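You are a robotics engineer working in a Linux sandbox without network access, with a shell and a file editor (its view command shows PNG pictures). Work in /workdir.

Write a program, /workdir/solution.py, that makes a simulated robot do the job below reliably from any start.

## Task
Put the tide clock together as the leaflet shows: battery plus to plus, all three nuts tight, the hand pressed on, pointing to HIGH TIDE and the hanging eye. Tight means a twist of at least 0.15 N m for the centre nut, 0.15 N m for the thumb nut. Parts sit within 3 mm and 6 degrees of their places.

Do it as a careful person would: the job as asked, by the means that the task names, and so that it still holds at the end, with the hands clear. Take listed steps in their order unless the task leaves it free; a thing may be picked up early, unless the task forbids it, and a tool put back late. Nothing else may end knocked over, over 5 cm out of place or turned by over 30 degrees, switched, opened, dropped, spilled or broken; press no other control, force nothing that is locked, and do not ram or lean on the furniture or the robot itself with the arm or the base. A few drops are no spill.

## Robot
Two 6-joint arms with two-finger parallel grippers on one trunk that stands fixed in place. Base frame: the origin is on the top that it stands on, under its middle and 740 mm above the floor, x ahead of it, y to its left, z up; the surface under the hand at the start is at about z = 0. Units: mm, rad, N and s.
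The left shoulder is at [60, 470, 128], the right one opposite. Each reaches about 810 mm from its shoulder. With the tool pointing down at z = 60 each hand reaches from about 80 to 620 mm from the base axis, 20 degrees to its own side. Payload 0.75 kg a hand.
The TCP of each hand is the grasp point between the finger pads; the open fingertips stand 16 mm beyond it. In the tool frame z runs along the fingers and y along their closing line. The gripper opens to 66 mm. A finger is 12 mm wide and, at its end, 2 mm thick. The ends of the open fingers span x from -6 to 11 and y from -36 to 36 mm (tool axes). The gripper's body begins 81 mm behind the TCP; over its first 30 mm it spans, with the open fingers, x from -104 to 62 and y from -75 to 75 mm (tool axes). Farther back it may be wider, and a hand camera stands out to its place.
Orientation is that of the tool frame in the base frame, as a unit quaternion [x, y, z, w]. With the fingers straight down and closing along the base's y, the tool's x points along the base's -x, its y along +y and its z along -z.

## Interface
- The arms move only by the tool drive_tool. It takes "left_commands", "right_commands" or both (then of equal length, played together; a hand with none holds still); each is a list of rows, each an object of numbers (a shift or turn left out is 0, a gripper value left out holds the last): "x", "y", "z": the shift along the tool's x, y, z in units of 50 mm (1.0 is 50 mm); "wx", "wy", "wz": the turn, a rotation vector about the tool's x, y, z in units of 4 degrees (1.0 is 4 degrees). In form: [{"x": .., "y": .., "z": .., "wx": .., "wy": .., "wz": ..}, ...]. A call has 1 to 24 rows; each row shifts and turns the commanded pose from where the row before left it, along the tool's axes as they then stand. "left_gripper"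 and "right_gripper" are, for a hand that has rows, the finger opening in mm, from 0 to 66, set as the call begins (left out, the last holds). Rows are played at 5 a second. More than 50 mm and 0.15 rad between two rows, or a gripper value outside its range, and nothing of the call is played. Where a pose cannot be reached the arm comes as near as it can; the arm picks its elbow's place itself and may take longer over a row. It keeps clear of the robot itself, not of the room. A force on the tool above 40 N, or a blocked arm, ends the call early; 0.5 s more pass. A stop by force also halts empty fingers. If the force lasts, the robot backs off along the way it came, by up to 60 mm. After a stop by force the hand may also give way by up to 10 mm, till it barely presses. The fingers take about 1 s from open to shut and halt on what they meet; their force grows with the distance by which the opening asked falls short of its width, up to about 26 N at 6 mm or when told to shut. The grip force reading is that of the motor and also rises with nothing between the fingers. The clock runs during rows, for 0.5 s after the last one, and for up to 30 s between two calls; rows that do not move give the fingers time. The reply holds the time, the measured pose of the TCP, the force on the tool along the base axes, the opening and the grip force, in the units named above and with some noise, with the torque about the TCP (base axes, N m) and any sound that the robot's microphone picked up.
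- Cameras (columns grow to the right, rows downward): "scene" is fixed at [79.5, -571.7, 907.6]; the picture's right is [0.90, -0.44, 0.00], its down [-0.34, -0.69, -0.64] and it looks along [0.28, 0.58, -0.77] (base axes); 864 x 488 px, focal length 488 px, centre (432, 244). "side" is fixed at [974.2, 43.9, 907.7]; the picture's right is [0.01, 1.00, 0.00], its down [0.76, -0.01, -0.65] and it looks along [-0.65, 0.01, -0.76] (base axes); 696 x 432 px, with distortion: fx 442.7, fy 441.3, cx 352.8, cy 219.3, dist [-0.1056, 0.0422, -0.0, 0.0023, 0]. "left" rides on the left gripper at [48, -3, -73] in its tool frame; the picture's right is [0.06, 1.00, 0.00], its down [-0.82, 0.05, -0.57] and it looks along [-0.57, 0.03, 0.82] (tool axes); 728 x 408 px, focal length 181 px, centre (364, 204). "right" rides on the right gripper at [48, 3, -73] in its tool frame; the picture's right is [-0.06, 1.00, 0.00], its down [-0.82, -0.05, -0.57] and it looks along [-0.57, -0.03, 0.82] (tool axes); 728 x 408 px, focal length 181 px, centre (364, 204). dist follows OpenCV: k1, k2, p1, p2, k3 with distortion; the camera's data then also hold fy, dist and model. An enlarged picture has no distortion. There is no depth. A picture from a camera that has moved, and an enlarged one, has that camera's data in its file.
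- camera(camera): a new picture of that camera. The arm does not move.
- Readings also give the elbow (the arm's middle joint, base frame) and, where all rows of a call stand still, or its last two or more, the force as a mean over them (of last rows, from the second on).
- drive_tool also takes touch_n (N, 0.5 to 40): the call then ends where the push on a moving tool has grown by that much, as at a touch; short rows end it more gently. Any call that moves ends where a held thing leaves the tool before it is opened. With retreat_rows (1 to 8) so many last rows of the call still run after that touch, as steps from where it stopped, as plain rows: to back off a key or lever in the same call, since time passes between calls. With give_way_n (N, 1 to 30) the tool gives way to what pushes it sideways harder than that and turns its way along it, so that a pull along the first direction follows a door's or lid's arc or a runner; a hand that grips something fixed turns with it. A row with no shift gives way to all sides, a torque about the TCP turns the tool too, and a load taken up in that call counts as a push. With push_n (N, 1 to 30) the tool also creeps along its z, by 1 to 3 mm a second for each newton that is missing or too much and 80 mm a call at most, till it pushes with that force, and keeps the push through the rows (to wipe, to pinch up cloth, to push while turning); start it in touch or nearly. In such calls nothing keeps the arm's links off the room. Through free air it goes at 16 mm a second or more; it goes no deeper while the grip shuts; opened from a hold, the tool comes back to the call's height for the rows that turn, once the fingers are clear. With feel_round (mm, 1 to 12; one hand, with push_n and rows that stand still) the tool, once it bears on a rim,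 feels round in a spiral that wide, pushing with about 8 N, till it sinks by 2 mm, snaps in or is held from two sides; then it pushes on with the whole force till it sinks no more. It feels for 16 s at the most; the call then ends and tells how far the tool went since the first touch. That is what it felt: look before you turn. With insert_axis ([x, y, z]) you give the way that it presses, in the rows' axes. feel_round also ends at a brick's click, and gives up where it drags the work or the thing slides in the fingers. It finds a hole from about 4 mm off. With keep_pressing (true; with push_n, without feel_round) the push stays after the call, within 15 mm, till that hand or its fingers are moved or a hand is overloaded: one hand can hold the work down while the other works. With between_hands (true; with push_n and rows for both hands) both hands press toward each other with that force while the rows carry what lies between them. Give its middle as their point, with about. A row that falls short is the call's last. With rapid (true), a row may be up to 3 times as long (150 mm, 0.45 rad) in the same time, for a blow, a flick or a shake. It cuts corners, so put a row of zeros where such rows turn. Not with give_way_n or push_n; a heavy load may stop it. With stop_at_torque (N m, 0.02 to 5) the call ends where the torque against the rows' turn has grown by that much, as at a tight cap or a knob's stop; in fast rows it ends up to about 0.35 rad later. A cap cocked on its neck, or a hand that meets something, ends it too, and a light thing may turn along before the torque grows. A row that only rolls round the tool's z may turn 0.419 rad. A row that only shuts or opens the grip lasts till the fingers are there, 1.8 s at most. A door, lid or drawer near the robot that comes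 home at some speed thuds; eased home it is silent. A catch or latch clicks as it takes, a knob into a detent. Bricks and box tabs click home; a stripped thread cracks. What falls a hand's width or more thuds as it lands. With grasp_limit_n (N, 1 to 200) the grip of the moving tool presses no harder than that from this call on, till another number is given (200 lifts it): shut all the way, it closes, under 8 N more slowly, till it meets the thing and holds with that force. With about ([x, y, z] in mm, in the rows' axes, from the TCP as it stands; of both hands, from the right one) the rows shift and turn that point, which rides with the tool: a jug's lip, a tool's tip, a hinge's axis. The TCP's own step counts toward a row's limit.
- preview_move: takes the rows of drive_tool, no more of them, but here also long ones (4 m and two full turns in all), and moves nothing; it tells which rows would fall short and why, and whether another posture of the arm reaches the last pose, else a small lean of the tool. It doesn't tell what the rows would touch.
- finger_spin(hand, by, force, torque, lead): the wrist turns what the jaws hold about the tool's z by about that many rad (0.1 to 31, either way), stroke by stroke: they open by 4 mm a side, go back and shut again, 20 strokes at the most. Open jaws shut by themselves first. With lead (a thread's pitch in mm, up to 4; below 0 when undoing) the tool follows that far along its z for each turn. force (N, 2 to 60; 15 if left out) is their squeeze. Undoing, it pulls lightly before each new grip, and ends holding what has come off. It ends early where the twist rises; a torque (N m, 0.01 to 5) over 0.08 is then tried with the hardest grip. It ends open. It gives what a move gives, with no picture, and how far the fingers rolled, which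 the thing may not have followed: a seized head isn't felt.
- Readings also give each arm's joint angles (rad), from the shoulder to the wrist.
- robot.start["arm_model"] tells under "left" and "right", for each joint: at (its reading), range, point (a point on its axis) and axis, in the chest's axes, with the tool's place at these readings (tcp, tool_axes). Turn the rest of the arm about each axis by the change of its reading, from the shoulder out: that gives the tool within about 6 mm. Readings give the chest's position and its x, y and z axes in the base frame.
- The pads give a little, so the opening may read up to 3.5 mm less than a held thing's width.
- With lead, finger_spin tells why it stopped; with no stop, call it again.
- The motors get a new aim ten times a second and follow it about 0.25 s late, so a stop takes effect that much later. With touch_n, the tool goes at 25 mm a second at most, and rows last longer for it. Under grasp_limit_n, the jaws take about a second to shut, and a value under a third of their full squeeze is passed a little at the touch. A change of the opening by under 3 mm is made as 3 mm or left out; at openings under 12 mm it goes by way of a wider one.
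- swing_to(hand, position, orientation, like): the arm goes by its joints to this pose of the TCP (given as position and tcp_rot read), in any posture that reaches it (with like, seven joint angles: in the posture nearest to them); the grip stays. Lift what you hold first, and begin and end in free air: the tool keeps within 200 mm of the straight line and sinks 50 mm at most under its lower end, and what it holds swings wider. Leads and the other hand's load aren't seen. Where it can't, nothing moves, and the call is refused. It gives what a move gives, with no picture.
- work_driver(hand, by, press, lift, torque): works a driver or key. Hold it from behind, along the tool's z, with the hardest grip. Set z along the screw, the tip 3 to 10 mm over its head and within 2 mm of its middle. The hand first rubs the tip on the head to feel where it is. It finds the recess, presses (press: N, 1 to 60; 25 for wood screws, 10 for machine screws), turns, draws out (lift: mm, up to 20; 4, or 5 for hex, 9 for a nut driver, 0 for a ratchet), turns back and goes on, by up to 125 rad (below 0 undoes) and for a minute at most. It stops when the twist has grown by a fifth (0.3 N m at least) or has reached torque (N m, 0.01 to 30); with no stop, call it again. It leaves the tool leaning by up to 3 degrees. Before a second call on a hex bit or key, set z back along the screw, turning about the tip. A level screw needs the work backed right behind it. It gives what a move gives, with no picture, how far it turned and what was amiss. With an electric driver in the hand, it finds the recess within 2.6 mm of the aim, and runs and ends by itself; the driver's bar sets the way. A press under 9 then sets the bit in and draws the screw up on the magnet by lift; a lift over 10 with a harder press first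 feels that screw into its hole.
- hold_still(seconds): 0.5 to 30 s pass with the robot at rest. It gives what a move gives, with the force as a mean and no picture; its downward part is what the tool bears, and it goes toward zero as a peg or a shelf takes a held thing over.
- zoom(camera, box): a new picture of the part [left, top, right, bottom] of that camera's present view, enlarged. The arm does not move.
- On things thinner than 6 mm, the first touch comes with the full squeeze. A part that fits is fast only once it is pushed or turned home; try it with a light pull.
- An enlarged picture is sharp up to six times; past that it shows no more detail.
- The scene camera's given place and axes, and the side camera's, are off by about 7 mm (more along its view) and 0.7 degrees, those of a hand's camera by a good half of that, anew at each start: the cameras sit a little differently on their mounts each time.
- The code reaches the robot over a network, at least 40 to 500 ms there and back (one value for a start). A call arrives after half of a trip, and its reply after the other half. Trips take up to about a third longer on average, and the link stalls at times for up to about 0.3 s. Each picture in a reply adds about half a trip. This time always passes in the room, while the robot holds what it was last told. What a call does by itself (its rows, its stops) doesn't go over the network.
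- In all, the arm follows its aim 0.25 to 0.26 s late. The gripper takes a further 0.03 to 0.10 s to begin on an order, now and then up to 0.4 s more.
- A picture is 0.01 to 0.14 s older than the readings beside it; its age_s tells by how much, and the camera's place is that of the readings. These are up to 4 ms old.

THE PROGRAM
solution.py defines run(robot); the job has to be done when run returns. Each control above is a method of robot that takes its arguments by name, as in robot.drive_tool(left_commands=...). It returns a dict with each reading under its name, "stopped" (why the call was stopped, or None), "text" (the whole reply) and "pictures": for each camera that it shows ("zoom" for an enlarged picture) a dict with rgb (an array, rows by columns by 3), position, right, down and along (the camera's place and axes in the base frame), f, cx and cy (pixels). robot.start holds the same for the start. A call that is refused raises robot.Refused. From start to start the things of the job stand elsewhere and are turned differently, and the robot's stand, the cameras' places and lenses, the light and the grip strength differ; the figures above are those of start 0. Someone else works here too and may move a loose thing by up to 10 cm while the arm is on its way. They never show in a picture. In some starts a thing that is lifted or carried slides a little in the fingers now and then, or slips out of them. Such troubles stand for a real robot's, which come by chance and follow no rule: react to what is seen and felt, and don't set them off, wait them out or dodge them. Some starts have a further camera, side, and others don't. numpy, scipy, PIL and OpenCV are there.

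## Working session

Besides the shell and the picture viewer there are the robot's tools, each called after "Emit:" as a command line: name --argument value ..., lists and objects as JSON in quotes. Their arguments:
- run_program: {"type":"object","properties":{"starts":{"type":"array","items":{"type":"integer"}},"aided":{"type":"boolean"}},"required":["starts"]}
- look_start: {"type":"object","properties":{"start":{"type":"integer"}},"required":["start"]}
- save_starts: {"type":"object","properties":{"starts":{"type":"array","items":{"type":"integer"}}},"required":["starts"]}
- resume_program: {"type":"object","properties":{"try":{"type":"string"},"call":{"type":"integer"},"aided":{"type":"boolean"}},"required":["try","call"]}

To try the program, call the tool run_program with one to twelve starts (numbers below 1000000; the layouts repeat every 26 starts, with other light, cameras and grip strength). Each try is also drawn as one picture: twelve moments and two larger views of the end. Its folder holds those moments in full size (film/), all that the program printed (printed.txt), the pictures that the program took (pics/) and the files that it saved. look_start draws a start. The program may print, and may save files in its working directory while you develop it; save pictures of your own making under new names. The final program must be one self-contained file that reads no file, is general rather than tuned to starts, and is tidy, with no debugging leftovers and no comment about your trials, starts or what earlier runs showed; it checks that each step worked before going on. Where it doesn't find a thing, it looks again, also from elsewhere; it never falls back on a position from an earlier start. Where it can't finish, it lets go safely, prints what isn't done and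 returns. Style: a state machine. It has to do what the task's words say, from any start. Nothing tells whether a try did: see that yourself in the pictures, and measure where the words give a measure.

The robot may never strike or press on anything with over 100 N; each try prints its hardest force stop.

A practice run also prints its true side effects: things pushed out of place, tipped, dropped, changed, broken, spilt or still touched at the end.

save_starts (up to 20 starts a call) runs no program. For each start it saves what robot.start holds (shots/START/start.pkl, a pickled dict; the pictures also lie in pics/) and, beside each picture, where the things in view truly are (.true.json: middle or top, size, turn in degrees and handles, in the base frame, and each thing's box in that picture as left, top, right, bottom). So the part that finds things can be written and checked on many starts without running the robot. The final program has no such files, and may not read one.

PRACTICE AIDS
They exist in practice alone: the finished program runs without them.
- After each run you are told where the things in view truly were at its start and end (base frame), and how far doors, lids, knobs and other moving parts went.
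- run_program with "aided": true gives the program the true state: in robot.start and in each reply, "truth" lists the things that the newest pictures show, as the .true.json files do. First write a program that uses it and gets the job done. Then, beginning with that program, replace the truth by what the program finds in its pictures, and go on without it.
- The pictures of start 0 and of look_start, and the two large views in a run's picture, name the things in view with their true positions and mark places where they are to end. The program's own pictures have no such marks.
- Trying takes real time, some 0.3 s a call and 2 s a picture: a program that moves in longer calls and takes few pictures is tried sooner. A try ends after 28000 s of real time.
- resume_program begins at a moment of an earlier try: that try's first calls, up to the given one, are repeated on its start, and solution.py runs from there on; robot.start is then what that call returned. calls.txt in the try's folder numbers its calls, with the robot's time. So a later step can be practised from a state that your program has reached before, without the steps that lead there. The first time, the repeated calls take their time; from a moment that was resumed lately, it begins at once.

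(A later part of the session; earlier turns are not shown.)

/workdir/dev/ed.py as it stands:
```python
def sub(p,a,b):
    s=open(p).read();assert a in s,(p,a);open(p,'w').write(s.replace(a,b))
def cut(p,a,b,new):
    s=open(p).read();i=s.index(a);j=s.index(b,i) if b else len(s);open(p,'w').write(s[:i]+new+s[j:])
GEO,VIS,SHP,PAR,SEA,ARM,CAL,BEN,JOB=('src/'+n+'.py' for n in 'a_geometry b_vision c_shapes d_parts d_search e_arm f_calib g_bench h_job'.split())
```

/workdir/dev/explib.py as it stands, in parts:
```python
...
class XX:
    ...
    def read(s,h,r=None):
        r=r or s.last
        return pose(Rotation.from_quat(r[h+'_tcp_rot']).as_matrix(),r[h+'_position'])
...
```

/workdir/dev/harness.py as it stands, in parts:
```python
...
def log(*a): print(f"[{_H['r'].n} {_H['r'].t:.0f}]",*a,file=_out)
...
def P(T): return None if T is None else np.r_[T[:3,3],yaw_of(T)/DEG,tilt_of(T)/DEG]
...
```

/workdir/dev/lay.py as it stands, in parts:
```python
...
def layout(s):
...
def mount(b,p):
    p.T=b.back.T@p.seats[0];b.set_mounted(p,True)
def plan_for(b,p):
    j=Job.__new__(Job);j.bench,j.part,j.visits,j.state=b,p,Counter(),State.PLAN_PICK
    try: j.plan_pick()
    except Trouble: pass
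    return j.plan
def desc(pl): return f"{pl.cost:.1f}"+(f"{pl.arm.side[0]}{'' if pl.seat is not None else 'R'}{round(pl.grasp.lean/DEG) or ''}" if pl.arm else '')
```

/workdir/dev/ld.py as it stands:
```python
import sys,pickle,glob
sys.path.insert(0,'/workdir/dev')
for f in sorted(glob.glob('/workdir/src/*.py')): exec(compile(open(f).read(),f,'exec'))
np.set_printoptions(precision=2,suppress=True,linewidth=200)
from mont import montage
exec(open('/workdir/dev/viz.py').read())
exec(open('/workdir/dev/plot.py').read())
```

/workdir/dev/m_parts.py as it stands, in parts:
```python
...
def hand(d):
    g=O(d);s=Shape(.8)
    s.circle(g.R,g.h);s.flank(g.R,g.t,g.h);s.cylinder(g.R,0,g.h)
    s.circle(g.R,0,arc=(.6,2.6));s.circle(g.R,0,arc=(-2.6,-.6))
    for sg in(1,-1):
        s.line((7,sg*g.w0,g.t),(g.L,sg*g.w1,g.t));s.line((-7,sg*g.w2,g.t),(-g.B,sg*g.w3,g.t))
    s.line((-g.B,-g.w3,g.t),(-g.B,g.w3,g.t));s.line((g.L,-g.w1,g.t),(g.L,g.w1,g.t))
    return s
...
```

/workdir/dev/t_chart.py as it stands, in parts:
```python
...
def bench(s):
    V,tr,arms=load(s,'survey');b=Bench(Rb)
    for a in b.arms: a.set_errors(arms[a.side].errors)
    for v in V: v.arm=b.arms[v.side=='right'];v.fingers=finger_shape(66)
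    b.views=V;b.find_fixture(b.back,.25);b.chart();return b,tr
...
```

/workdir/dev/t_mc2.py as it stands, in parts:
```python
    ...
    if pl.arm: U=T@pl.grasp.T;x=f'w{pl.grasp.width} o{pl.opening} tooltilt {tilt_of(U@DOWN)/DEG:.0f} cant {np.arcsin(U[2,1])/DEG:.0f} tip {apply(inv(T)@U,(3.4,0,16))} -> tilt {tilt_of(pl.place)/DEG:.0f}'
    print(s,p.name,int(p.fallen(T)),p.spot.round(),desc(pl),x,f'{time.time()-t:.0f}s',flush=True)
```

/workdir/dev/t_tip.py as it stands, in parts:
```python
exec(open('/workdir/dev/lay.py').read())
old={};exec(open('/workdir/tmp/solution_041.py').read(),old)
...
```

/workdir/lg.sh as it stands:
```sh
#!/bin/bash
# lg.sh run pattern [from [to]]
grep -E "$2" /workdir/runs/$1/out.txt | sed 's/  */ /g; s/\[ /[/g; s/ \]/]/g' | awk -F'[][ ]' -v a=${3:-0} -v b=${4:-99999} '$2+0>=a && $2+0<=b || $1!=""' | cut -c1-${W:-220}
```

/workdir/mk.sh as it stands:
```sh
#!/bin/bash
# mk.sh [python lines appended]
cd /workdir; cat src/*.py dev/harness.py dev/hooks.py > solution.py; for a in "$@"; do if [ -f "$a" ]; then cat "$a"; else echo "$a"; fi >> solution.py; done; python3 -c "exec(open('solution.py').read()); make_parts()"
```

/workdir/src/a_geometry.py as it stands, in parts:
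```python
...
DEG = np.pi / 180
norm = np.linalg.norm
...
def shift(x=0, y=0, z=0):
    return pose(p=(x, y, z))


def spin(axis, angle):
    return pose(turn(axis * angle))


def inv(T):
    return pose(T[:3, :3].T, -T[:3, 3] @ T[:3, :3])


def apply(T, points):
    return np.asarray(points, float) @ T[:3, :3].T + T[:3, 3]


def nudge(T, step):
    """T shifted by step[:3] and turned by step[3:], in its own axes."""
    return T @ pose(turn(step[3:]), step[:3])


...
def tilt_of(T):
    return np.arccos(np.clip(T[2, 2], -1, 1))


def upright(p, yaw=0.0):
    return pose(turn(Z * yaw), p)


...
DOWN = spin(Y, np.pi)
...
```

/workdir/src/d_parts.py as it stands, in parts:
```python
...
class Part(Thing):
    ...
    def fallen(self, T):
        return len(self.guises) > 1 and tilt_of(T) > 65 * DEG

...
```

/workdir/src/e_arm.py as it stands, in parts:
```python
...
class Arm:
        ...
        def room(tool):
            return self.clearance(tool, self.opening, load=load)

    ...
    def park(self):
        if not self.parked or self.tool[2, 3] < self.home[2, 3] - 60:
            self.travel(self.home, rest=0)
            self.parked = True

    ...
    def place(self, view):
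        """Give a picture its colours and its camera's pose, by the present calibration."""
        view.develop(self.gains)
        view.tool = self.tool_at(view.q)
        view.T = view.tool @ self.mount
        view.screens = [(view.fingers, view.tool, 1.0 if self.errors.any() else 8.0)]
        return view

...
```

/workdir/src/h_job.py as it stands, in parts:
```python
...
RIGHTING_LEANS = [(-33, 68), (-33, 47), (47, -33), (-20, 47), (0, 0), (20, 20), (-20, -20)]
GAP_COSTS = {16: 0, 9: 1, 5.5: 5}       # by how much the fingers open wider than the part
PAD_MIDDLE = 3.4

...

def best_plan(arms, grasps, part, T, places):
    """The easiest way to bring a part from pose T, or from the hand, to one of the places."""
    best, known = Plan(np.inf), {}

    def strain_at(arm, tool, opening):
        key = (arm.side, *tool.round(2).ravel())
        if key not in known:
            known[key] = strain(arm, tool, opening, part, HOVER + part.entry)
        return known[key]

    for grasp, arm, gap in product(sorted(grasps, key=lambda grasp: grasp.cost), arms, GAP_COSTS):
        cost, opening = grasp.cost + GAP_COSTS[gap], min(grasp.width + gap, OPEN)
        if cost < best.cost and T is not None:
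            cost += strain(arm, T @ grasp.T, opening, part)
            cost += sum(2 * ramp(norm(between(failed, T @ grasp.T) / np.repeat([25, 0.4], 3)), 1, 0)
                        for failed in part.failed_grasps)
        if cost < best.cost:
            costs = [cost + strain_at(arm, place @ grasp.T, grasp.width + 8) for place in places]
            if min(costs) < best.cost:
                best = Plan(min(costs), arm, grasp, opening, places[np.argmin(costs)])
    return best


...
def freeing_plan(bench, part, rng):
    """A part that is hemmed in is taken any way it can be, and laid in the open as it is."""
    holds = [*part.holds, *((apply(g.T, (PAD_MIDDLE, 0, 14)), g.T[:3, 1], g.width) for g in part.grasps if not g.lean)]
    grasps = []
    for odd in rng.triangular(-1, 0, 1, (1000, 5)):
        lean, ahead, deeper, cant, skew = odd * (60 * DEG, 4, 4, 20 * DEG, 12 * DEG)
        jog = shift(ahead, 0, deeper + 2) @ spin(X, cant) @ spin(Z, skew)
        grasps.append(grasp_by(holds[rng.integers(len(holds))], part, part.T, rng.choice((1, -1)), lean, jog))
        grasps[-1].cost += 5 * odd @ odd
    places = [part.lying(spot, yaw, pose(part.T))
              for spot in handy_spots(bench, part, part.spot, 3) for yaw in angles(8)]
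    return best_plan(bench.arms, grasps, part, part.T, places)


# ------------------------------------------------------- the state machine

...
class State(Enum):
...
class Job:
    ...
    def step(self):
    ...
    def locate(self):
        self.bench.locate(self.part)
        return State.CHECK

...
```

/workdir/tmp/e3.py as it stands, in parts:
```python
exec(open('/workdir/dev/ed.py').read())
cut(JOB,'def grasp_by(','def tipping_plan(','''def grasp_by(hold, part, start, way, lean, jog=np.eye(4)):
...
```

```bash
cd /workdir; cat > tmp/e4.py <<'E'
exec(open('/workdir/dev/ed.py').read())
sub(JOB,'''GAP_COSTS = {16: 0, 9: 1, 5.5: 5}       # by how much the fingers open wider than the part
''','')
sub(JOB,'''def best_plan(arms, grasps, part, T, places):
    """The easiest way to bring a part from pose T, or from the hand, to one of the places."""
''','''def best_plan(arms, grasps, part, T, places, gaps=(16, 9)):
    """The easiest way to bring a part from pose T, or from the hand, to one of the places.

    The fingers open wider than the part by one of the gaps, the first if there is room.
    """
''')
sub(JOB,'''arms, GAP_COSTS):
        cost, opening = grasp.cost + GAP_COSTS[gap], min''','''arms, gaps):
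        cost, opening = grasp.cost + gaps.index(gap) ** 2, min''')
sub(JOB,'''    return best_plan(bench.arms, grasps, part, part.T, places)


# ----''','''    return best_plan(bench.arms, grasps, part, part.T, places, (16, 9, 5.5))


# ----''')
E
python3 tmp/e4.py
cat > dev/t_18.py <<'E'
exec(open('/workdir/dev/lay.py').read())
b=layout(70);h=b.hand
for p in b.parts[:4]: mount(b,p)
rng=np.random.default_rng(0);L=b.leaflet.T@shift(-9);B=[x.T for x in b.boards]
T=upright((482,237,5),-77*DEG)@spin(Y,9*DEG)@spin(X,-90*DEG)@shift(-12,0,-5.5)
for k in range(14):
    h.T=nudge(T,rng.normal(size=6)*np.repeat([.7,.05],3));b.leaflet.T=L@shift(*rng.normal(size=2)*3)
    for x,U in zip(b.boards,B): x.T=U@shift(*rng.normal(size=2)*2)
    t=time.time();pl=plan_for(b,h);x=''
    if pl.arm: U=h.T@pl.grasp.T;x=f'w{pl.grasp.width} o{pl.opening} tooltilt {tilt_of(U@DOWN)/DEG:.0f} cant {np.arcsin(U[2,1])/DEG:.0f} tip {apply(inv(h.T)@U,(3.4,0,16))} -> tilt {tilt_of(pl.place)/DEG:.0f} at {pl.place[:3,3].round()}'
    h.T=pl.place;s2=plan_for(b,h) if pl.arm else pl
    print(desc(pl),x,'| then',desc(s2),s2.arm and (s2.grasp.width,round(tilt_of(s2.place)/DEG)),f'{time.time()-t:.0f}s',flush=True)
E
timeout 550 python3 dev/t_18.py
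```

```text
18.5lR w10.4 o19.4 tooltilt 20 cant 0 tip [1.   1.73 4.98] -> tilt 89 at [385. 243.  16.] | then 4.5lR (14, 9) 3s
3.1lR w14 o30 tooltilt 8 cant 2 tip [ 0.35  1.9  11.25] -> tilt 92 at [388. 243.  15.] | then 7.6lR (14, 12) 1s
3.8lR w14 o30 tooltilt 8 cant 2 tip [ 0.41  1.88 11.26] -> tilt 92 at [404. 243.  15.] | then 8.0lR (14, 12) 1s
4.0lR w14 o30 tooltilt 9 cant -4 tip [ 0.55  3.1  11.75] -> tilt 85 at [404. 307.  18.] | then 6.6lR (14, 5) 1s
4.2lR w14 o30 tooltilt 8 cant 2 tip [ 0.45  1.83 11.3 ] -> tilt 93 at [388. 243.  16.] | then 8.4lR (14, 13) 1s
3.2lR w14 o30 tooltilt 8 cant 2 tip [ 0.36  1.91 11.24] -> tilt 92 at [404. 243.  15.] | then 16.3lR (10.4, 92) 6s
3.6lR w14 o30 tooltilt 8 cant 2 tip [ 0.48  1.83 11.3 ] -> tilt 93 at [388. 243.  17.] | then 8.2lR (14, 13) 1s
4.0lR w14 o30 tooltilt 8 cant 2 tip [ 0.54  2.03 11.04] -> tilt 86 at [404. 243.  18.] | then 6.6lR (14, 6) 1s
4.4lR w14 o30 tooltilt 9 cant -4 tip [ 0.48  2.71 12.22] -> tilt 94 at [388. 307.  17.] | then 8.4lR (14, 14) 1s
3.7lR w14 o30 tooltilt 8 cant 2 tip [ 0.4   1.96 11.17] -> tilt 90 at [404. 243.  15.] | then 15.9lR (10.4, 90) 6s
3.5lR w14 o30 tooltilt 8 cant 2 tip [ 0.31  1.84 11.32] -> tilt 94 at [388. 243.  16.] | then 8.0lR (14, 14) 1s
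3.8lR w14 o30 tooltilt 8 cant 2 tip [ 0.5   1.99 11.11] -> tilt 88 at [403. 243.  17.] | then 6.9lR (14, 8) 1s
3.9lR w14 o30 tooltilt 8 cant 2 tip [ 0.49  1.93 11.18] -> tilt 90 at [388. 243.  17.] | then 7.2lR (14, 10) 1s
3.5lR w14 o30 tooltilt 8 cant 2 tip [ 0.35  1.74 11.41] -> tilt 97 at [404. 243.  16.] | then 17.8lR (10.4, 97) 6s
```

```bash
cd /workdir; cat > dev/x_free.py <<'E'
class _Odd:
    def __init__(s,k): s.r=np.random.default_rng(k);s.integers=s.r.integers;s.choice=s.r.choice
    def triangular(s,a,b,c,n):
        u=s.r.uniform(-1,1,n);return u/norm(u,axis=1,keepdims=True)*s.r.uniform(.7,1.1,(n[0],1))
def EXPERIMENT(job):
    b=job.bench
    while job.state is not State.CHOOSE: job.step()
    def flow(part,forced):
        job.part,job.state=part,State.LOCATE
        for _ in range(45):
            log('=====',job.state.name,part.name)
            if job.state is State.PICK:
                if forced:
                    job.plan=freeing_plan(b,part,_Odd(_H['r'].n));job.arm=job.plan.arm;forced-=1
                elif job.plan.seat is not None or part is not b.hand: return log('X ready',part.name,P(part.T))
                pl=job.plan;U=part.T@pl.grasp.T
                log('X plan',part.name,f'{pl.cost:.1f} w{pl.grasp.width} o{pl.opening} tooltilt {tilt_of(U@DOWN)/DEG:.0f} cant {np.arcsin(U[2,1])/DEG:.0f}',apply(pl.grasp.T,(3.4,0,16)),'from',P(part.T),'to',P(pl.place))
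            job.step()
            if job.state is State.CHOOSE: job.state=State.LOCATE
            if job.state in(State.FINISH,State.END): return log('X GAVE UP')
    b.locate(b.hand)
    if b.hand.fallen(b.hand.T): flow(b.hand,0)
    else:
        for i in (4,3,0,1): flow(b.parts[i],1+(i==4))
    for a in b.arms: a.park()
    job.state=State.END
E
./mk.sh dev/x_free.py
```

```text
(no output)
```

Emit:
run_program --starts '[18,44,70,96,122,148,1,2,20]' --aided true

```text
start 18: the program ran to its end; ended at 559 s after 186 calls; force stops 0; side effects: none; picture: runs/044_start18/film.png
truly, at the start (base frame, mm): tide clock back middle [305.0, 50.0, 35.0], turned -90.0 degrees; clock movement middle [284.0, 463.0, 30.0], turned -17.0 degrees; tide dial middle [385.0, 290.0, 26.0], turned -90.0 degrees; porthole rim middle [389.0, -243.0, 27.0], turned 115.0 degrees; battery middle [117.0, 244.0, 7.0], turned 42.0 degrees; centre nut middle [58.0, -60.0, 6.0], turned 95.0 degrees; clock hand middle [482.0, 237.0, 5.0], turned -77.0 degrees; thumb nut middle [405.0, -80.0, 7.0], turned -122.0 degrees; thumb nut middle [256.0, -200.0, 15.0], turned -49.0 degrees; movement board middle [335.0, 310.0, 10.0], turned -90.0 degrees; porthole board middle [357.0, -249.0, 4.0], turned -90.0 degrees; tide clock leaflet middle [600.0, 50.0, 133.0], turned -90.0 degrees
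truly, at the end (base frame, mm): tide clock back middle [305.0, 50.0, 35.0], turned -90.0 degrees; clock movement middle [284.0, 463.0, 30.0], turned -17.0 degrees; tide dial middle [385.0, 290.0, 26.0], turned -90.0 degrees; porthole rim middle [389.0, -243.0, 27.0], turned 115.0 degrees; battery middle [117.0, 244.0, 7.0], turned 42.0 degrees; centre nut middle [58.0, -60.0, 6.0], turned 95.0 degrees; clock hand middle [399.0, 580.0, 6.0], turned -36.0 degrees; thumb nut middle [405.0, -80.0, 7.0], turned -122.0 degrees; thumb nut middle [256.0, -200.0, 15.0], turned -49.0 degrees; movement board middle [335.0, 310.0, 10.0], turned -90.0 degrees; porthole board middle [357.0, -249.0, 4.0], turned -90.0 degrees
truly, parts that move: radio tuning knob turns from 0 (shut) to 270 (open) degrees: 0 at the start, 0 to 0 on the way, 0 at the end; radio volume knob turns from 0 (shut) to 270 (open) degrees: 0 at the start, 0 to 0 on the way, 0 at the end
PICK: the fingers missed the hand
calls 186 t 558 END hand

start 44: the program ran to its end; ended at 360 s after 136 calls; force stops 0; side effects: none; picture: runs/044_start44/film.png
truly, at the start (base frame, mm): tide clock back middle [305.0, 50.0, 35.0], turned -90.0 degrees; clock movement middle [284.0, 463.0, 30.0], turned -17.0 degrees; tide dial middle [385.0, 290.0, 26.0], turned -90.0 degrees; porthole rim middle [389.0, -243.0, 27.0], turned 115.0 degrees; battery middle [117.0, 244.0, 7.0], turned 42.0 degrees; centre nut middle [58.0, -60.0, 6.0], turned 95.0 degrees; clock hand middle [482.0, 237.0, 5.0], turned -77.0 degrees; thumb nut middle [405.0, -80.0, 7.0], turned -122.0 degrees; thumb nut middle [256.0, -200.0, 15.0], turned -49.0 degrees; movement board middle [335.0, 310.0,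 10.0], turned -90.0 degrees; porthole board middle [356.0, -249.0, 4.0], turned -90.0 degrees; toy piano key C5 middle [832.0, -449.0, 119.0], slid to -0.0 (shut 0.0, open 8.0)
truly, at the end (base frame, mm): tide clock back middle [305.0, 50.0, 35.0], turned -90.0 degrees; clock movement middle [284.0, 463.0, 30.0], turned -17.0 degrees; tide dial middle [385.0, 290.0, 26.0], turned -90.0 degrees; porthole rim middle [389.0, -243.0, 27.0], turned 115.0 degrees; battery middle [117.0, 244.0, 7.0], turned 42.0 degrees; centre nut middle [58.0, -60.0, 6.0], turned 95.0 degrees; clock hand middle [143.0, -177.0, 6.0], turned 98.0 degrees; thumb nut middle [405.0, -80.0, 7.0], turned -122.0 degrees; thumb nut middle [256.0, -200.0, 15.0], turned -49.0 degrees; movement board middle [335.0, 310.0, 10.0], turned -90.0 degrees; porthole board middle [356.0, -249.0, 4.0], turned -90.0 degrees
truly, parts that move: toy piano key C5 slides from 0 (shut) to 8 (open) mm: -0 at the start, -0 to -0 on the way, -0 at the end; radio tuning knob turns from 0 (shut) to 270 (open) degrees: 0 at the start, 0 to 0 on the way, 0 at the end; radio volume knob turns from 0 (shut) to 270 (open) degrees: 0 at the start, 0 to 0 on the way, 0 at the end
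calls 136 t 360 END hand

start 70: the program ran to its end; ended at 372 s after 138 calls; force stops 0; side effects: none; picture: runs/044_start70/film.png
truly, at the start (base frame, mm): tide clock back middle [305.0, 50.0, 35.0], turned -90.0 degrees; clock movement middle [284.0, 463.0, 30.0], turned -17.0 degrees; tide dial middle [385.0, 290.0, 26.0], turned -90.0 degrees; porthole rim middle [389.0, -243.0, 27.0], turned 115.0 degrees; battery middle [117.0, 244.0, 7.0], turned 42.0 degrees; centre nut middle [58.0, -60.0, 6.0], turned 95.0 degrees; clock hand middle [482.0, 237.0, 5.0], turned -77.0 degrees; thumb nut middle [405.0, -80.0, 7.0], turned -122.0 degrees; thumb nut middle [256.0, -200.0, 15.0], turned -49.0 degrees; tide clock leaflet middle [600.0, 50.0, 133.0], turned -90.0 degrees; porthole board middle [357.0, -249.0, 4.0], turned -90.0 degrees; movement board middle [335.0, 310.0, 10.0], turned -90.0 degrees
truly, at the end (base frame, mm): tide clock back middle [305.0, 50.0, 35.0], turned -90.0 degrees; clock movement middle [284.0, 463.0, 30.0], turned -17.0 degrees; tide dial middle [385.0, 290.0, 26.0], turned -90.0 degrees; porthole rim middle [389.0, -243.0, 27.0], turned 115.0 degrees; battery middle [117.0, 244.0, 7.0], turned 42.0 degrees; centre nut middle [58.0, -60.0, 6.0], turned 95.0 degrees; clock hand middle [428.0, 539.0, 6.0], turned 30.0 degrees; thumb nut middle [405.0, -80.0, 7.0], turned -122.0 degrees; thumb nut middle [256.0, -200.0, 15.0], turned -49.0 degrees; movement board middle [335.0, 310.0, 10.0], turned -90.0 degrees; porthole board middle [357.0, -249.0, 4.0], turned -90.0 degrees
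truly, parts that move: radio tuning knob turns from 0 (shut) to 270 (open) degrees: 0 at the start, 0 to 0 on the way, 0 at the end; radio volume knob turns from 0 (shut) to 270 (open) degrees: 0 at the start, 0 to 0 on the way, 0 at the end
PICK: the fingers missed the hand
calls 138 t 372 END hand

start 96: the program ran to its end; ended at 481 s after 163 calls; force stops 0; side effects: none; picture: runs/044_start96/film.png
truly, at the start (base frame, mm): tide clock back middle [305.0, 50.0, 35.0], turned -90.0 degrees; clock movement middle [284.0, 463.0, 30.0], turned -17.0 degrees; tide dial middle [385.0, 290.0, 26.0], turned -90.0 degrees; porthole rim middle [389.0, -243.0, 27.0], turned 115.0 degrees; battery middle [117.0, 244.0, 7.0], turned 42.0 degrees; centre nut middle [58.0, -60.0, 6.0], turned 95.0 degrees; clock hand middle [482.0, 237.0, 5.0], turned -77.0 degrees; thumb nut middle [405.0, -80.0, 7.0], turned -122.0 degrees; thumb nut middle [256.0, -200.0, 15.0], turned -49.0 degrees; movement board middle [335.0, 310.0, 10.0], turned -90.0 degrees; porthole board middle [357.0, -249.0, 4.0], turned -90.0 degrees; tide clock leaflet middle [600.0, 50.0, 133.0], turned -90.0 degrees
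truly, at the end (base frame, mm): tide clock back middle [305.0, 50.0, 35.0], turned -90.0 degrees; clock movement middle [284.0, 463.0, 30.0], turned -17.0 degrees; tide dial middle [385.0, 290.0, 26.0], turned -90.0 degrees; porthole rim middle [389.0, -243.0, 27.0], turned 115.0 degrees; battery middle [117.0, 244.0, 7.0], turned 42.0 degrees; centre nut middle [58.0, -60.0, 6.0], turned 95.0 degrees; clock hand middle [482.0, 582.0, 6.0], turned 10.0 degrees; thumb nut middle [405.0, -80.0, 7.0], turned -122.0 degrees; thumb nut middle [256.0, -200.0, 15.0], turned -49.0 degrees; movement board middle [335.0, 310.0, 10.0], turned -90.0 degrees; porthole board middle [357.0, -249.0, 4.0], turned -90.0 degrees
truly, parts that move: radio tuning knob turns from 0 (shut) to 270 (open) degrees: 0 at the start, 0 to 0 on the way, 0 at the end; radio volume knob turns from 0 (shut) to 270 (open) degrees: 0 at the start, 0 to 0 on the way, 0 at the end
PICK: the fingers missed the hand
calls 163 t 481 END hand

start 122: the program ran to its end; ended at 633 s after 205 calls; force stops 0; side effects: none; picture: runs/044_start122/film.png
truly, at the start (base frame, mm): tide clock back middle [305.0, 50.0, 35.0], turned -90.0 degrees; clock movement middle [284.0, 463.0, 30.0], turned -17.0 degrees; tide dial middle [385.0, 290.0, 26.0], turned -90.0 degrees; porthole rim middle [389.0, -243.0, 27.0], turned 115.0 degrees; battery middle [117.0, 244.0, 7.0], turned 42.0 degrees; centre nut middle [58.0, -60.0, 6.0], turned 95.0 degrees; clock hand middle [482.0, 237.0, 5.0], turned -77.0 degrees; thumb nut middle [405.0, -80.0, 7.0], turned -122.0 degrees; thumb nut middle [256.0, -200.0, 15.0], turned -49.0 degrees; porthole board middle [356.0, -249.0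, 4.0], turned -90.0 degrees; movement board middle [335.0, 310.0, 10.0], turned -90.0 degrees; tide clock leaflet middle [600.0, 50.0, 133.0], turned -90.0 degrees; toy piano key C5 middle [832.0, -449.0, 119.0], slid to -0.0 (shut 0.0, open 8.0)
truly, at the end (base frame, mm): tide clock back middle [305.0, 50.0, 35.0], turned -90.0 degrees; clock movement middle [284.0, 463.0, 30.0], turned -17.0 degrees; tide dial middle [385.0, 290.0, 26.0], turned -90.0 degrees; porthole rim middle [389.0, -243.0, 27.0], turned 115.0 degrees; battery middle [117.0, 244.0, 7.0], turned 42.0 degrees; centre nut middle [58.0, -60.0, 6.0], turned 95.0 degrees; clock hand middle [520.0, 590.0, 6.0], turned -23.0 degrees; thumb nut middle [405.0, -80.0, 7.0], turned -122.0 degrees; thumb nut middle [256.0, -200.0, 15.0], turned -49.0 degrees; movement board middle [335.0, 310.0, 10.0], turned -90.0 degrees; porthole board middle [356.0, -249.0, 4.0], turned -90.0 degrees
truly, parts that move: toy piano key C5 slides from 0 (shut) to 8 (open) mm: -0 at the start, -0 to -0 on the way, -0 at the end
PICK: the left hand met something
PICK: the left hand met something
calls 205 t 632 END hand

start 148: the program ran to its end; ended at 497 s after 177 calls; force stops 0; side effects: none; picture: runs/044_start148/film.png
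truly, at the start (base frame, mm): tide clock back middle [305.0, 50.0, 35.0], turned -90.0 degrees; clock movement middle [284.0, 463.0, 30.0], turned -17.0 degrees; tide dial middle [385.0, 290.0, 26.0], turned -90.0 degrees; porthole rim middle [389.0, -243.0, 27.0], turned 115.0 degrees; battery middle [117.0, 244.0, 7.0], turned 42.0 degrees; centre nut middle [58.0, -60.0, 6.0], turned 95.0 degrees; clock hand middle [482.0, 237.0, 5.0], turned -77.0 degrees; thumb nut middle [405.0, -80.0, 7.0], turned -122.0 degrees; thumb nut middle [256.0, -200.0, 15.0], turned -49.0 degrees; movement board middle [335.0, 310.0, 10.0], turned -90.0 degrees; tide clock leaflet middle [600.0, 50.0, 133.0], turned -90.0 degrees; porthole board middle [356.0, -249.0, 4.0], turned -90.0 degrees
truly, at the end (base frame, mm): tide clock back middle [305.0, 50.0, 35.0], turned -90.0 degrees; clock movement middle [284.0, 463.0, 30.0], turned -17.0 degrees; tide dial middle [385.0, 290.0, 26.0], turned -90.0 degrees; porthole rim middle [389.0, -243.0, 27.0], turned 115.0 degrees; battery middle [117.0, 244.0, 7.0], turned 42.0 degrees; centre nut middle [58.0, -60.0, 6.0], turned 95.0 degrees; clock hand middle [373.0, 536.0, 6.0], turned 7.0 degrees; thumb nut middle [405.0, -80.0, 7.0], turned -122.0 degrees; thumb nut middle [256.0, -200.0, 15.0], turned -49.0 degrees; movement board middle [335.0, 310.0, 10.0], turned -90.0 degrees; porthole board middle [356.0, -249.0, 4.0], turned -90.0 degrees
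truly, parts that move: radio tuning knob turns from 0 (shut) to 270 (open) degrees: 0 at the start, 0 to 0 on the way, 0 at the end; radio volume knob turns from 0 (shut) to 270 (open) degrees: 0 at the start, 0 to 0 on the way, 0 at the end
PICK: the fingers missed the hand
calls 177 t 497 END hand

start 1: the program ran to its end; ended at 511 s after 210 calls; force stops 0; side effects: none; picture: runs/044_start1/film.png
truly, at the start (base frame, mm): tide clock back middle [265.0, 37.0, 35.0], turned -91.0 degrees; clock movement middle [318.0, 473.0, 31.0], turned -133.0 degrees; tide dial middle [343.0, 306.0, 26.0], turned -92.0 degrees; porthole rim middle [325.0, -165.0, 27.0], turned 146.0 degrees; battery middle [114.0, 243.0, 7.0], turned -57.0 degrees; centre nut middle [41.0, -72.0, 6.0], turned -162.0 degrees; clock hand middle [344.0, 195.0, 14.0], turned 97.0 degrees; thumb nut middle [90.0, -157.0, 7.0], turned -13.0 degrees; thumb nut middle [159.0, -167.0, 15.0], turned -91.0 degrees; movement board middle [294.0, 328.0, 10.0], turned -92.0 degrees; porthole board middle [285.0, -210.0, 4.0], turned -90.0 degrees; toy piano key C5 middle [782.0, -449.0, 119.0], slid to -0.0 (shut 0.0, open 8.0); toy piano key C5 sharp middle [796.0, -408.0, 125.0], slid to -0.0 (shut 0.0, open 8.0); toy piano key D5 middle [810.0, -449.0, 119.0], slid to -0.0 (shut 0.0, open 8.0); tide clock leaflet middle [550.0, 50.0, 133.0], turned -90.0 degrees; toy piano key D5 sharp middle [824.0, -408.0, 125.0], slid to -0.0 (shut 0.0, open 8.0)
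truly, at the end (base frame, mm): tide clock back middle [265.0, 37.0, 35.0], turned -91.0 degrees; clock movement middle [524.0, 497.0, 25.0], turned -132.0 degrees; tide dial middle [343.0, 306.0, 26.0], turned -92.0 degrees; porthole rim middle [325.0, -165.0, 27.0], turned 146.0 degrees; battery middle [75.0, 181.0, 7.0], turned -99.0 degrees; centre nut middle [120.0, -11.0, 6.0], turned -25.0 degrees; clock hand middle [477.0, 550.0, 6.0], turned -172.0 degrees; thumb nut middle [90.0, -157.0, 7.0], turned -13.0 degrees; thumb nut middle [159.0, -167.0, 15.0], turned -91.0 degrees; movement board middle [294.0, 328.0, 10.0], turned -92.0 degrees; porthole board middle [285.0, -210.0, 4.0], turned -90.0 degrees
truly, parts that move: toy piano key C5 slides from 0 (shut) to 8 (open) mm: -0 at the start, -0 to -0 on the way, -0 at the end; toy piano key C5 sharp slides from 0 (shut) to 8 (open) mm: -0 at the start, -0 to -0 on the way, -0 at the end; toy piano key D5 slides from 0 (shut) to 8 (open) mm: -0 at the start, -0 to -0 on the way, -0 at the end; toy piano key D5 sharp slides from 0 (shut) to 8 (open) mm: -0 at the start, -0 to -0 on the way, -0 at the end
calls 210 t 511 END movement

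start 2: the program ran to its end; ended at 614 s after 220 calls; force stops 0; side effects: none; picture: runs/044_start2/film.png
truly, at the start (base frame, mm): tide clock back middle [305.0, 100.0, 35.0], turned -90.0 degrees; clock movement middle [279.0, 454.0, 33.0], turned 38.0 degrees; tide dial middle [394.0, 346.0, 26.0], turned -91.0 degrees; porthole rim middle [300.0, -214.0, 27.0], turned -12.0 degrees; battery middle [320.0, 263.0, 15.0], turned 41.0 degrees; centre nut middle [300.0, -39.0, 14.0], turned -64.0 degrees; clock hand middle [459.0, 414.0, 14.0], turned -63.0 degrees; thumb nut middle [532.0, -161.0, 7.0], turned -109.0 degrees; thumb nut middle [476.0, -155.0, 9.0], turned -35.0 degrees; porthole board middle [335.0, -160.0, 4.0], turned -90.0 degrees; movement board middle [344.0, 367.0, 10.0], turned -91.0 degrees; tide clock leaflet middle [600.0, 100.0, 133.0], turned -90.0 degrees
truly, at the end (base frame, mm): tide clock back middle [305.0, 100.0, 35.0], turned -90.0 degrees; clock movement middle [93.0, -216.0, 25.0], turned 83.0 degrees; tide dial middle [394.0, 346.0, 26.0], turned -91.0 degrees; porthole rim middle [300.0, -214.0, 27.0], turned -12.0 degrees; battery middle [24.0, 212.0, 7.0], turned -88.0 degrees; centre nut middle [156.0, -44.0, 6.0], turned -71.0 degrees; clock hand middle [127.0, 242.0, 6.0], turned 112.0 degrees; thumb nut middle [532.0, -161.0, 7.0], turned -109.0 degrees; thumb nut middle [476.0, -155.0, 9.0], turned -35.0 degrees; movement board middle [344.0, 367.0, 10.0], turned -91.0 degrees; porthole board middle [335.0, -160.0, 4.0], turned -90.0 degrees
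calls 220 t 614 END movement

start 20: the program ran to its end; ended at 553 s after 206 calls; force stops 0; side effects: none; picture: runs/044_start20/film.png
truly, at the start (base frame, mm): tide clock back middle [346.0, 107.0, 35.0], turned -93.0 degrees; clock movement middle [440.0, 559.0, 25.0], turned 82.0 degrees; tide dial middle [385.0, 340.0, 26.0], turned -90.0 degrees; porthole rim middle [392.0, -139.0, 27.0], turned -126.0 degrees; battery middle [225.0, 378.0, 15.0], turned -144.0 degrees; centre nut middle [221.0, -83.0, 14.0], turned 85.0 degrees; clock hand middle [470.0, 192.0, 6.0], turned 13.0 degrees; thumb nut middle [91.0, -123.0, 7.0], turned 82.0 degrees; thumb nut middle [181.0, -300.0, 7.0], turned -65.0 degrees; movement board middle [335.0, 360.0, 10.0], turned -90.0 degrees; porthole board middle [335.0, -160.0, 4.0], turned -90.0 degrees; tide clock leaflet middle [600.0, 100.0, 133.0], turned -90.0 degrees; toy piano key C5 middle [832.0, -399.0, 119.0], slid to -0.0 (shut 0.0, open 8.0)
truly, at the end (base frame, mm): tide clock back middle [346.0, 107.0, 35.0], turned -93.0 degrees; clock movement middle [249.0, 634.0, 25.0], turned 127.0 degrees; tide dial middle [385.0, 340.0, 26.0], turned -90.0 degrees; porthole rim middle [392.0, -139.0, 27.0], turned -126.0 degrees; battery middle [355.0, 440.0, 15.0], turned 170.0 degrees; centre nut middle [121.0, -3.0, 6.0], turned 40.0 degrees; clock hand middle [115.0, 212.0, 6.0], turned 64.0 degrees; thumb nut middle [91.0, -123.0, 7.0], turned 82.0 degrees; thumb nut middle [181.0, -300.0, 7.0], turned -65.0 degrees; movement board middle [335.0, 360.0, 10.0], turned -90.0 degrees; porthole board middle [335.0, -160.0, 4.0], turned -90.0 degrees
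truly, parts that move: toy piano key C5 slides from 0 (shut) to 8 (open) mm: -0 at the start, -0 to -0 on the way, -0 at the end
calls 206 t 552 END movement
```

```bash
cd /workdir; for s in 18 44 70 96 122 148; do echo == $s; W=210 ./lg.sh 044_start$s 'X |TROUBLE|BUG|grip 0'; done; for s in 1 2 20; do echo == $s; W=120 ./lg.sh 044_start$s 'X plan|TROUBLE|BUG'; done
```

```text
== 18
[91 272] X plan hand 2.3 w14 o30 tooltilt 4 cant 2 [0.76 3.88 10.21] from [474.59 256.93 7.14 -65.1 90.38] to [387.74 580.46 7.62 114.9 90.38]
[97 299] grip 0 19.8
[97 299] TROUBLE the fingers missed the hand
[110 331] X plan hand 4.5 w14 o30 tooltilt 3 cant 1 [0.5 2.44 11.41] from [474.02 252.53 7.33 -63.66 91.45] to [387.73 580.5 7.77 116.34 91.45]
[116 353] grip 0 13.0
[132 386] X plan hand 16.0 w10.4 o26.4 tooltilt 0 cant 0 [0.26 1.98 4.97] from [389.21 579.75 6.72 117.07 89.2] to [448.2 596. 7. -82.48 89.2]
[140 426] grip 0 10.3
[155 458] X plan hand 4.4 w14 o30 tooltilt 33 cant 0 [0.03 0.23 8.41] from [447.86 596.79 6.79 -81.42 89.59] to [386.21 579.79 1.17 53.09 9.59]
[161 481] X plan hand 4.3 w14 o30 tooltilt 33 cant -0 [0.05 0.38 8.41] from [447.79 596.79 7.09 -81.76 89.97] to [386.22 579.78 1.21 52.75 9.97]
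[169 517] grip 0 13.0
[185 552] X ready hand [386.9 577.92 0.39 54.57 0.]
== 44
[87 230] X plan hand 3.3 w14 o30 tooltilt 4 cant 2 [0.73 3.88 10.25] from [474.4 256.73 7.59 -65.67 90.9] to [128.45 -107.09 7.38 -110.67 90.9]
[95 260] grip 0 13.0
[113 298] X plan hand 4.5 w14 o30 tooltilt 47 cant 0 [0.2 1.35 8.04] from [125.89 -104.91 7.34 -110.04 90.14] to [162. -171.68 1.23 -171.73 10.14]
[120 327] grip 0 12.7
[135 353] X ready hand [162.68 -171.35 1.11 -171.2 0.]
== 70
[86 224] X plan hand 2.3 w14 o30 tooltilt 4 cant 2 [0.75 3.88 10.2] from [474.04 257.2 7.1 -65.26 90.21] to [419.74 532.46 7.56 114.74 90.21]
[95 260] grip 0 12.6
[111 288] X plan hand 7.0 w14 o30 tooltilt 20 cant -0 [0.19 1.87 8.81] from [423.97 531.1 7.73 115.12 89.69] to [466.49 595.51 2.7 50.86 22.69]
[125 339] grip 0 0.0
[125 339] TROUBLE the fingers missed the hand
[137 363] X ready hand [429.54 536.92 0.63 120.67 0.]
== 96
[90 261] X plan hand 2.1 w14 o30 tooltilt 4 cant 2 [0.79 3.87 10.22] from [473.39 257.78 7.46 -64.63 90.4] to [419.74 564.46 7.95 115.37 90.4]
[96 288] grip 0 20.2
[96 288] TROUBLE the fingers missed the hand
[109 319] X plan hand 5.4 w14 o30 tooltilt 3 cant 1 [0.47 2.47 11.38] from [472.13 255.45 7.64 -66.63 90.78] to [419.75 564.42 7.37 113.37 90.78]
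[115 346] grip 0 13.0
[131 377] X plan hand 10.4 w14 o30 tooltilt 20 cant -0 [0.38 1.94 9.2] from [421.3 566.93 8.61 125.39 101.46] to [482.77 595.33 3.97 57.01 34.54]
[139 410] X plan hand 10.0 w14 o30 tooltilt 47 cant -0 [0.15 1.15 8.23] from [421.46 566.74 8.23 123.32 100.47] to [482.63 580.06 2.46 99.95 20.55]
[146 442] grip 0 12.9
[162 474] X ready hand [478.33 579.46 0.06 100.49 0.]
== 122
[90 251] X plan hand 2.0 w14 o30 tooltilt 4 cant 2 [0.78 3.88 10.2] from [474.39 256.11 7.94 -64.89 90.11] to [130.46 146.26 7.81 25.11 90.11]
[98 286] grip 0 13.2
[112 312] X plan hand 8.8 w14 o30 tooltilt 33 cant -0 [-0.11 -0.47 8.34] from [131.09 143.6 7.15 27.72 96.95] to [498.4 595.66 2.05 55.65 17.]
[124 364] TROUBLE the left hand met something
[137 391] X plan hand 7.8 w14 o30 tooltilt 47 cant 0 [0.08 1.37 8.04] from [130.85 144.45 7.24 19.68 90.27] to [498.23 595.77 1.25 48.45 10.27]
[144 421] X plan hand 7.8 w14 o30 tooltilt 47 cant -0 [0.07 1.21 8.03] from [130.97 144.31 6.78 19.34 89.83] to [498.22 595.78 1.19 48.15 9.83]
[151 451] X plan hand 9.1 w14 o30 tooltilt 33 cant -0 [0.03 0.29 8.41] from [130.77 144.58 7. 22.95 90.6] to [498.24 595.77 1.29 51.86 10.6]
[159 490] TROUBLE the left hand met something
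[172 517] X plan hand 11.2 w14 o30 tooltilt 33 cant 0 [0.01 0.08 8.41] from [130.87 144.53 6.84 23.17 91.] to [498.25 595.76 1.34 52.18 11.]
[188 584] grip 0 12.9
[193 605] TROUBLE the left arm was stopped: stopped in row 12 (left hand): the held thing left the tool; the commanded pose is now the measured one
[204 623] X ready hand [511.24 588.18 1.25 67.85 0.]
== 148
[87 238] X plan hand 2.1 w14 o30 tooltilt 4 cant 2 [0.8 3.87 10.21] from [473.84 256. 7.52 -64.72 90.31] to [339.74 548.45 8.05 115.28 90.31]
[93 257] grip 0 20.5
[93 257] TROUBLE the fingers missed the hand
[106 288] X plan hand 5.3 w14 o30 tooltilt 3 cant 1 [0.49 2.4 11.47] from [472.27 251.62 8.47 -64.19 92.79] to [339.73 548.48 7.77 115.81 92.79]
[112 314] grip 0 13.0
[128 344] X plan hand 16.0 w10.4 o26.4 tooltilt 0 cant 0 [0.22 1.99 4.98] from [338.7 549.32 7.41 113.42 89.47] to [384.73 613.27 7. -128.69 89.47]
[134 376] grip 0 10.2
[148 402] X plan hand 4.1 w14 o30 tooltilt 47 cant -0 [0.1 1.39 8.07] from [383.19 613.3 7.27 -132.16 91.2] to [482.35 580. 1.36 94.3 11.2]
[154 429] X plan hand 4.3 w14 o30 tooltilt 47 cant -0 [0.07 0.48 8.03] from [383.24 613.27 5.98 -126.74 89.26] to [370.29 532. 1.13 98.48 9.26]
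[160 458] grip 0 12.6
[176 487] X ready hand [369.92 531.08 0.16 97.74 0.]
== 1
[85 217] X plan hand 2.8 w14 o30 tooltilt 13 cant -8 [0.24 0.01 6.69] from [362.4 196.79 8.31 -172.62 0.] to [498. 500. 
[108 268] X plan hand 2.6 w14 o30 tooltilt 7 cant -3 [0.1 1.85 6.98] from [498.3 498.92 -1.94 -126.78 0.] to [482. 564. 
[136 332] X plan centre nut 5.6 w21.9 o37.9 tooltilt 13 cant 2 [0.08 -5.2 3.56] from [49.63 -73.43 0.4 -132.87 0.] to [1
[163 409] X plan battery 3.8 w14 o30 tooltilt 1 cant 1 [2.74 0.04 20.29] from [120.68 241.49 6.36 -56.27 90.] to [82. 18
[188 458] X plan movement 5.9 w44 o60 tooltilt 12 cant -10 [9.05 -0.64 9.6] from [317.2 473.64 4.38 -42.31 12.63] to [52
== 2
[88 250] X plan hand 2.9 w14 o30 tooltilt 10 cant 7 [-0.24 0.75 7.23] from [440.67 403.57 6.96 26.85 0.] to [498. 644. 0
[111 310] X plan hand 2.9 w14 o30 tooltilt 4 cant 1 [-0.01 1.32 6.22] from [499.01 644.74 -2.32 -108.05 0.] to [130. 244
[139 386] X plan centre nut 3.1 w21.9 o37.9 tooltilt 6 cant -1 [-0.8 0.87 3.18] from [289.17 -42.11 8.1 136.63 0.] to [1
[167 460] X plan battery 3.4 w14 o30 tooltilt 2 cant 2 [4.2 0.07 15.41] from [310.88 260.02 14.65 40.85 90.] to [18. 212
[193 528] X plan movement 5.8 w44 o60 tooltilt 34 cant -2 [9.03 4.66 7.6] from [277.45 443.92 8.54 127.52 0.] to [90.92 
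== 20
[89 253] X plan hand 3.2 w14 o30 tooltilt 10 cant -1 [0.03 1.38 7.47] from [477.2 195.64 0.46 103.76 0.] to [178. 164. 0
[109 303] X plan hand 2.9 w14 o30 tooltilt 12 cant -4 [0.15 -1.82 7.93] from [178.07 164.83 -0.2 -159.33 0.] to [130. 21
[135 365] X plan centre nut 2.9 w21.9 o37.9 tooltilt 4 cant -1 [-0.03 1.46 3.99] from [232.46 -74.3 7.78 -131.33 0.] to 
[160 429] X plan battery 4.1 w14 o30 tooltilt 24 cant 0 [1.68 -0.01 -19.77] from [224.55 386.86 15.27 -142.88 90.] to [3
[184 488] X plan movement 2.6 w44 o60 tooltilt 23 cant 4 [8.56 -0.08 9.24] from [444.54 572.09 0.61 173.06 0.] to [249.0
```

```bash
cd /workdir; W=170 ./lg.sh 044_start122 'descend|glance|TROUBLE|X |grip' 112 193; ls runs/044_start122/o | tr '\n' ' '
```

```text
[112 312] X plan hand 8.8 w14 o30 tooltilt 33 cant -0 [-0.11 -0.47 8.34] from [131.09 143.6 7.15 27.72 96.95] to [498.4 595.66 2.05 55.65 17.]
[115 337] glance hand True 0.73 216 [0.57 0.78 0.58 0.08 0.1 0.01]
[116 338] grip 30 30.0
[117 342] descend left [-1.56 0.08 -2.36 -0.02 -0.3 0.55] F [-0.3 -1.3 1.8]
[118 344] descend left [-1.77 2.91 0.1 -1.03 -0.77 -0.11] F [-2.3 1.9 6.]
[119 348] descend left [-2.87 3.17 -0.14 -0.87 -0.89 0.2] F [-1.4 1.6 5.8]
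[120 351] descend left [-3.15 3.32 -0.69 -0.64 -0.88 -0.11] F [-1.1 3.3 7.5]
[121 355] descend left [-3.4 2.78 -0.88 -0.78 -0.68 -0.07] F [-3.1 5.4 10.4]
[122 358] descend left [-3.05 1.13 -0.5 -0.67 -0.84 0.22] F [-3. 7.2 12.1]
[123 361] descend left [-3.29 2.95 -0.47 -0.59 -0.91 0.09] F [-1.1 2.5 6.8]
[124 364] descend left [-1.88 1.7 0.4 -0.63 -0.79 -0.] F [-3.5 11. 18.1]
[124 364] TROUBLE the left hand met something
[126 367] grip 41 39.9
[128 370] grip 66 66.0
[137 391] X plan hand 7.8 w14 o30 tooltilt 47 cant 0 [0.08 1.37 8.04] from [130.85 144.45 7.24 19.68 90.27] to [498.23 595.77 1.25 48.45 10.27]
[139 411] glance hand False 0.2 56 [0. 0. 0. 0. 0. 0.]
[144 421] X plan hand 7.8 w14 o30 tooltilt 47 cant -0 [0.07 1.21 8.03] from [130.97 144.31 6.78 19.34 89.83] to [498.22 595.78 1.19 48.15 9.83]
[146 441] glance hand False 0.24 66 [0. 0. 0. 0. 0. 0.]
[151 451] X plan hand 9.1 w14 o30 tooltilt 33 cant -0 [0.03 0.29 8.41] from [130.77 144.58 7. 22.95 90.6] to [498.24 595.77 1.29 51.86 10.6]
[154 475] glance hand True 0.52 149 [0.21 0.51 -0.43 -0.27 0.16 -0.03]
[155 477] grip 30 30.0
[156 480] descend left [-1.82 -0.35 -2.51 0.15 -0.06 0.31] F [-1.2 -0.8 1.1]
[157 483] descend left [-1.87 1.44 0.48 -0.59 -1.14 0.18] F [-0.3 -0.3 0.7]
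[158 486] descend left [-4.37 3.33 -0.7 -1.16 -1.66 0.37] F [-0.9 2.3 4.1]
[159 490] descend left [-5.44 4.24 -1.73 -1.2 -1.29 0.28] F [-5.2 9.3 16.2]
[159 490] TROUBLE the left hand met something
[161 492] grip 42 41.9
[163 496] grip 66 66.0
[172 517] X plan hand 11.2 w14 o30 tooltilt 33 cant 0 [0.01 0.08 8.41] from [130.87 144.53 6.84 23.17 91.] to [498.25 595.76 1.34 52.18 11.]
[175 542] glance hand True 0.54 157 [0.18 -0.36 -0.2 -0.06 0.03 -0.02]
[176 544] grip 30 30.0
[177 548] descend left [-1.48 0.08 -1.65 0.03 -0.73 0.52] F [0.3 0. 2.7]
[178 550] descend left [-5. 3.17 -0.96 -1.39 -0.96 0.13] F [-0.5 -0.4 2.1]
[179 554] descend left [-4.77 4.52 -0.95 -1.14 -1.17 0.51] F [-0.3 -1.1 1.7]
[180 557] descend left [-4.5 4.87 -0.13 -1.16 -1.32 0.53] F [-0.7 -0.5 3.5]
[181 561] descend left [-4.33 4.74 -0.33 -1.31 -1.17 0.26] F [-1.6 -1.3 1.3]
[182 564] descend left [-3.76 3.94 -0.18 -1.13 -1.37 0.29] F [-0.9 -0.5 0.6]
[183 568] descend left [-4.32 3.84 0.11 -1.13 -1.25 0.55] F [-0.5 3.4 9.2]
[184 572] descend left [-3.97 4.21 0.27 -1.25 -1.26 0.37] F [-1.6 1.1 5.]
[185 575] descend left [-4.8 5.76 -0.02 -1.1 -1.2 0.34] F [-2.3 3.9 7.5]
[186 579] descend left [-4.23 3.36 -0.93 -0.93 -1.33 0.42] F [-0.8 0.2 0.8]
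[187 582] descend left [-4.69 4.73 -0.39 -1.2 -0.98 0.22] F [-1. 3. 9.]
[188 584] grip 0 12.9
[193 605] TROUBLE the left arm was stopped: stopped in row 12 (left hand): the held thing left the tool; the commanded pose is now the measured one
0081_insphand.jpg 0084_insphand.jpg 0087_insphand.jpg 0090_insphand.jpg 0092_glhand.jpg 0110_insphand.jpg 0112_insphand.jpg 0115_glhand.jpg 0131_inspback.jpg 0133_inspback.jpg 0135_insphand.jpg 0137_insphand.jpg 0139_glhand.jpg 0142_insphand.jpg 0144_insphand.jpg 0146_glhand.jpg 0149_insphand.jpg 0151_insphand.jpg 0154_glhand.jpg 0166_inspback.jpg 0168_inspback.jpg 0170_insphand.jpg 0172_insphand.jpg 0175_glhand.jpg 0202_insphand.jpg 0204_insphand.jpg 
```

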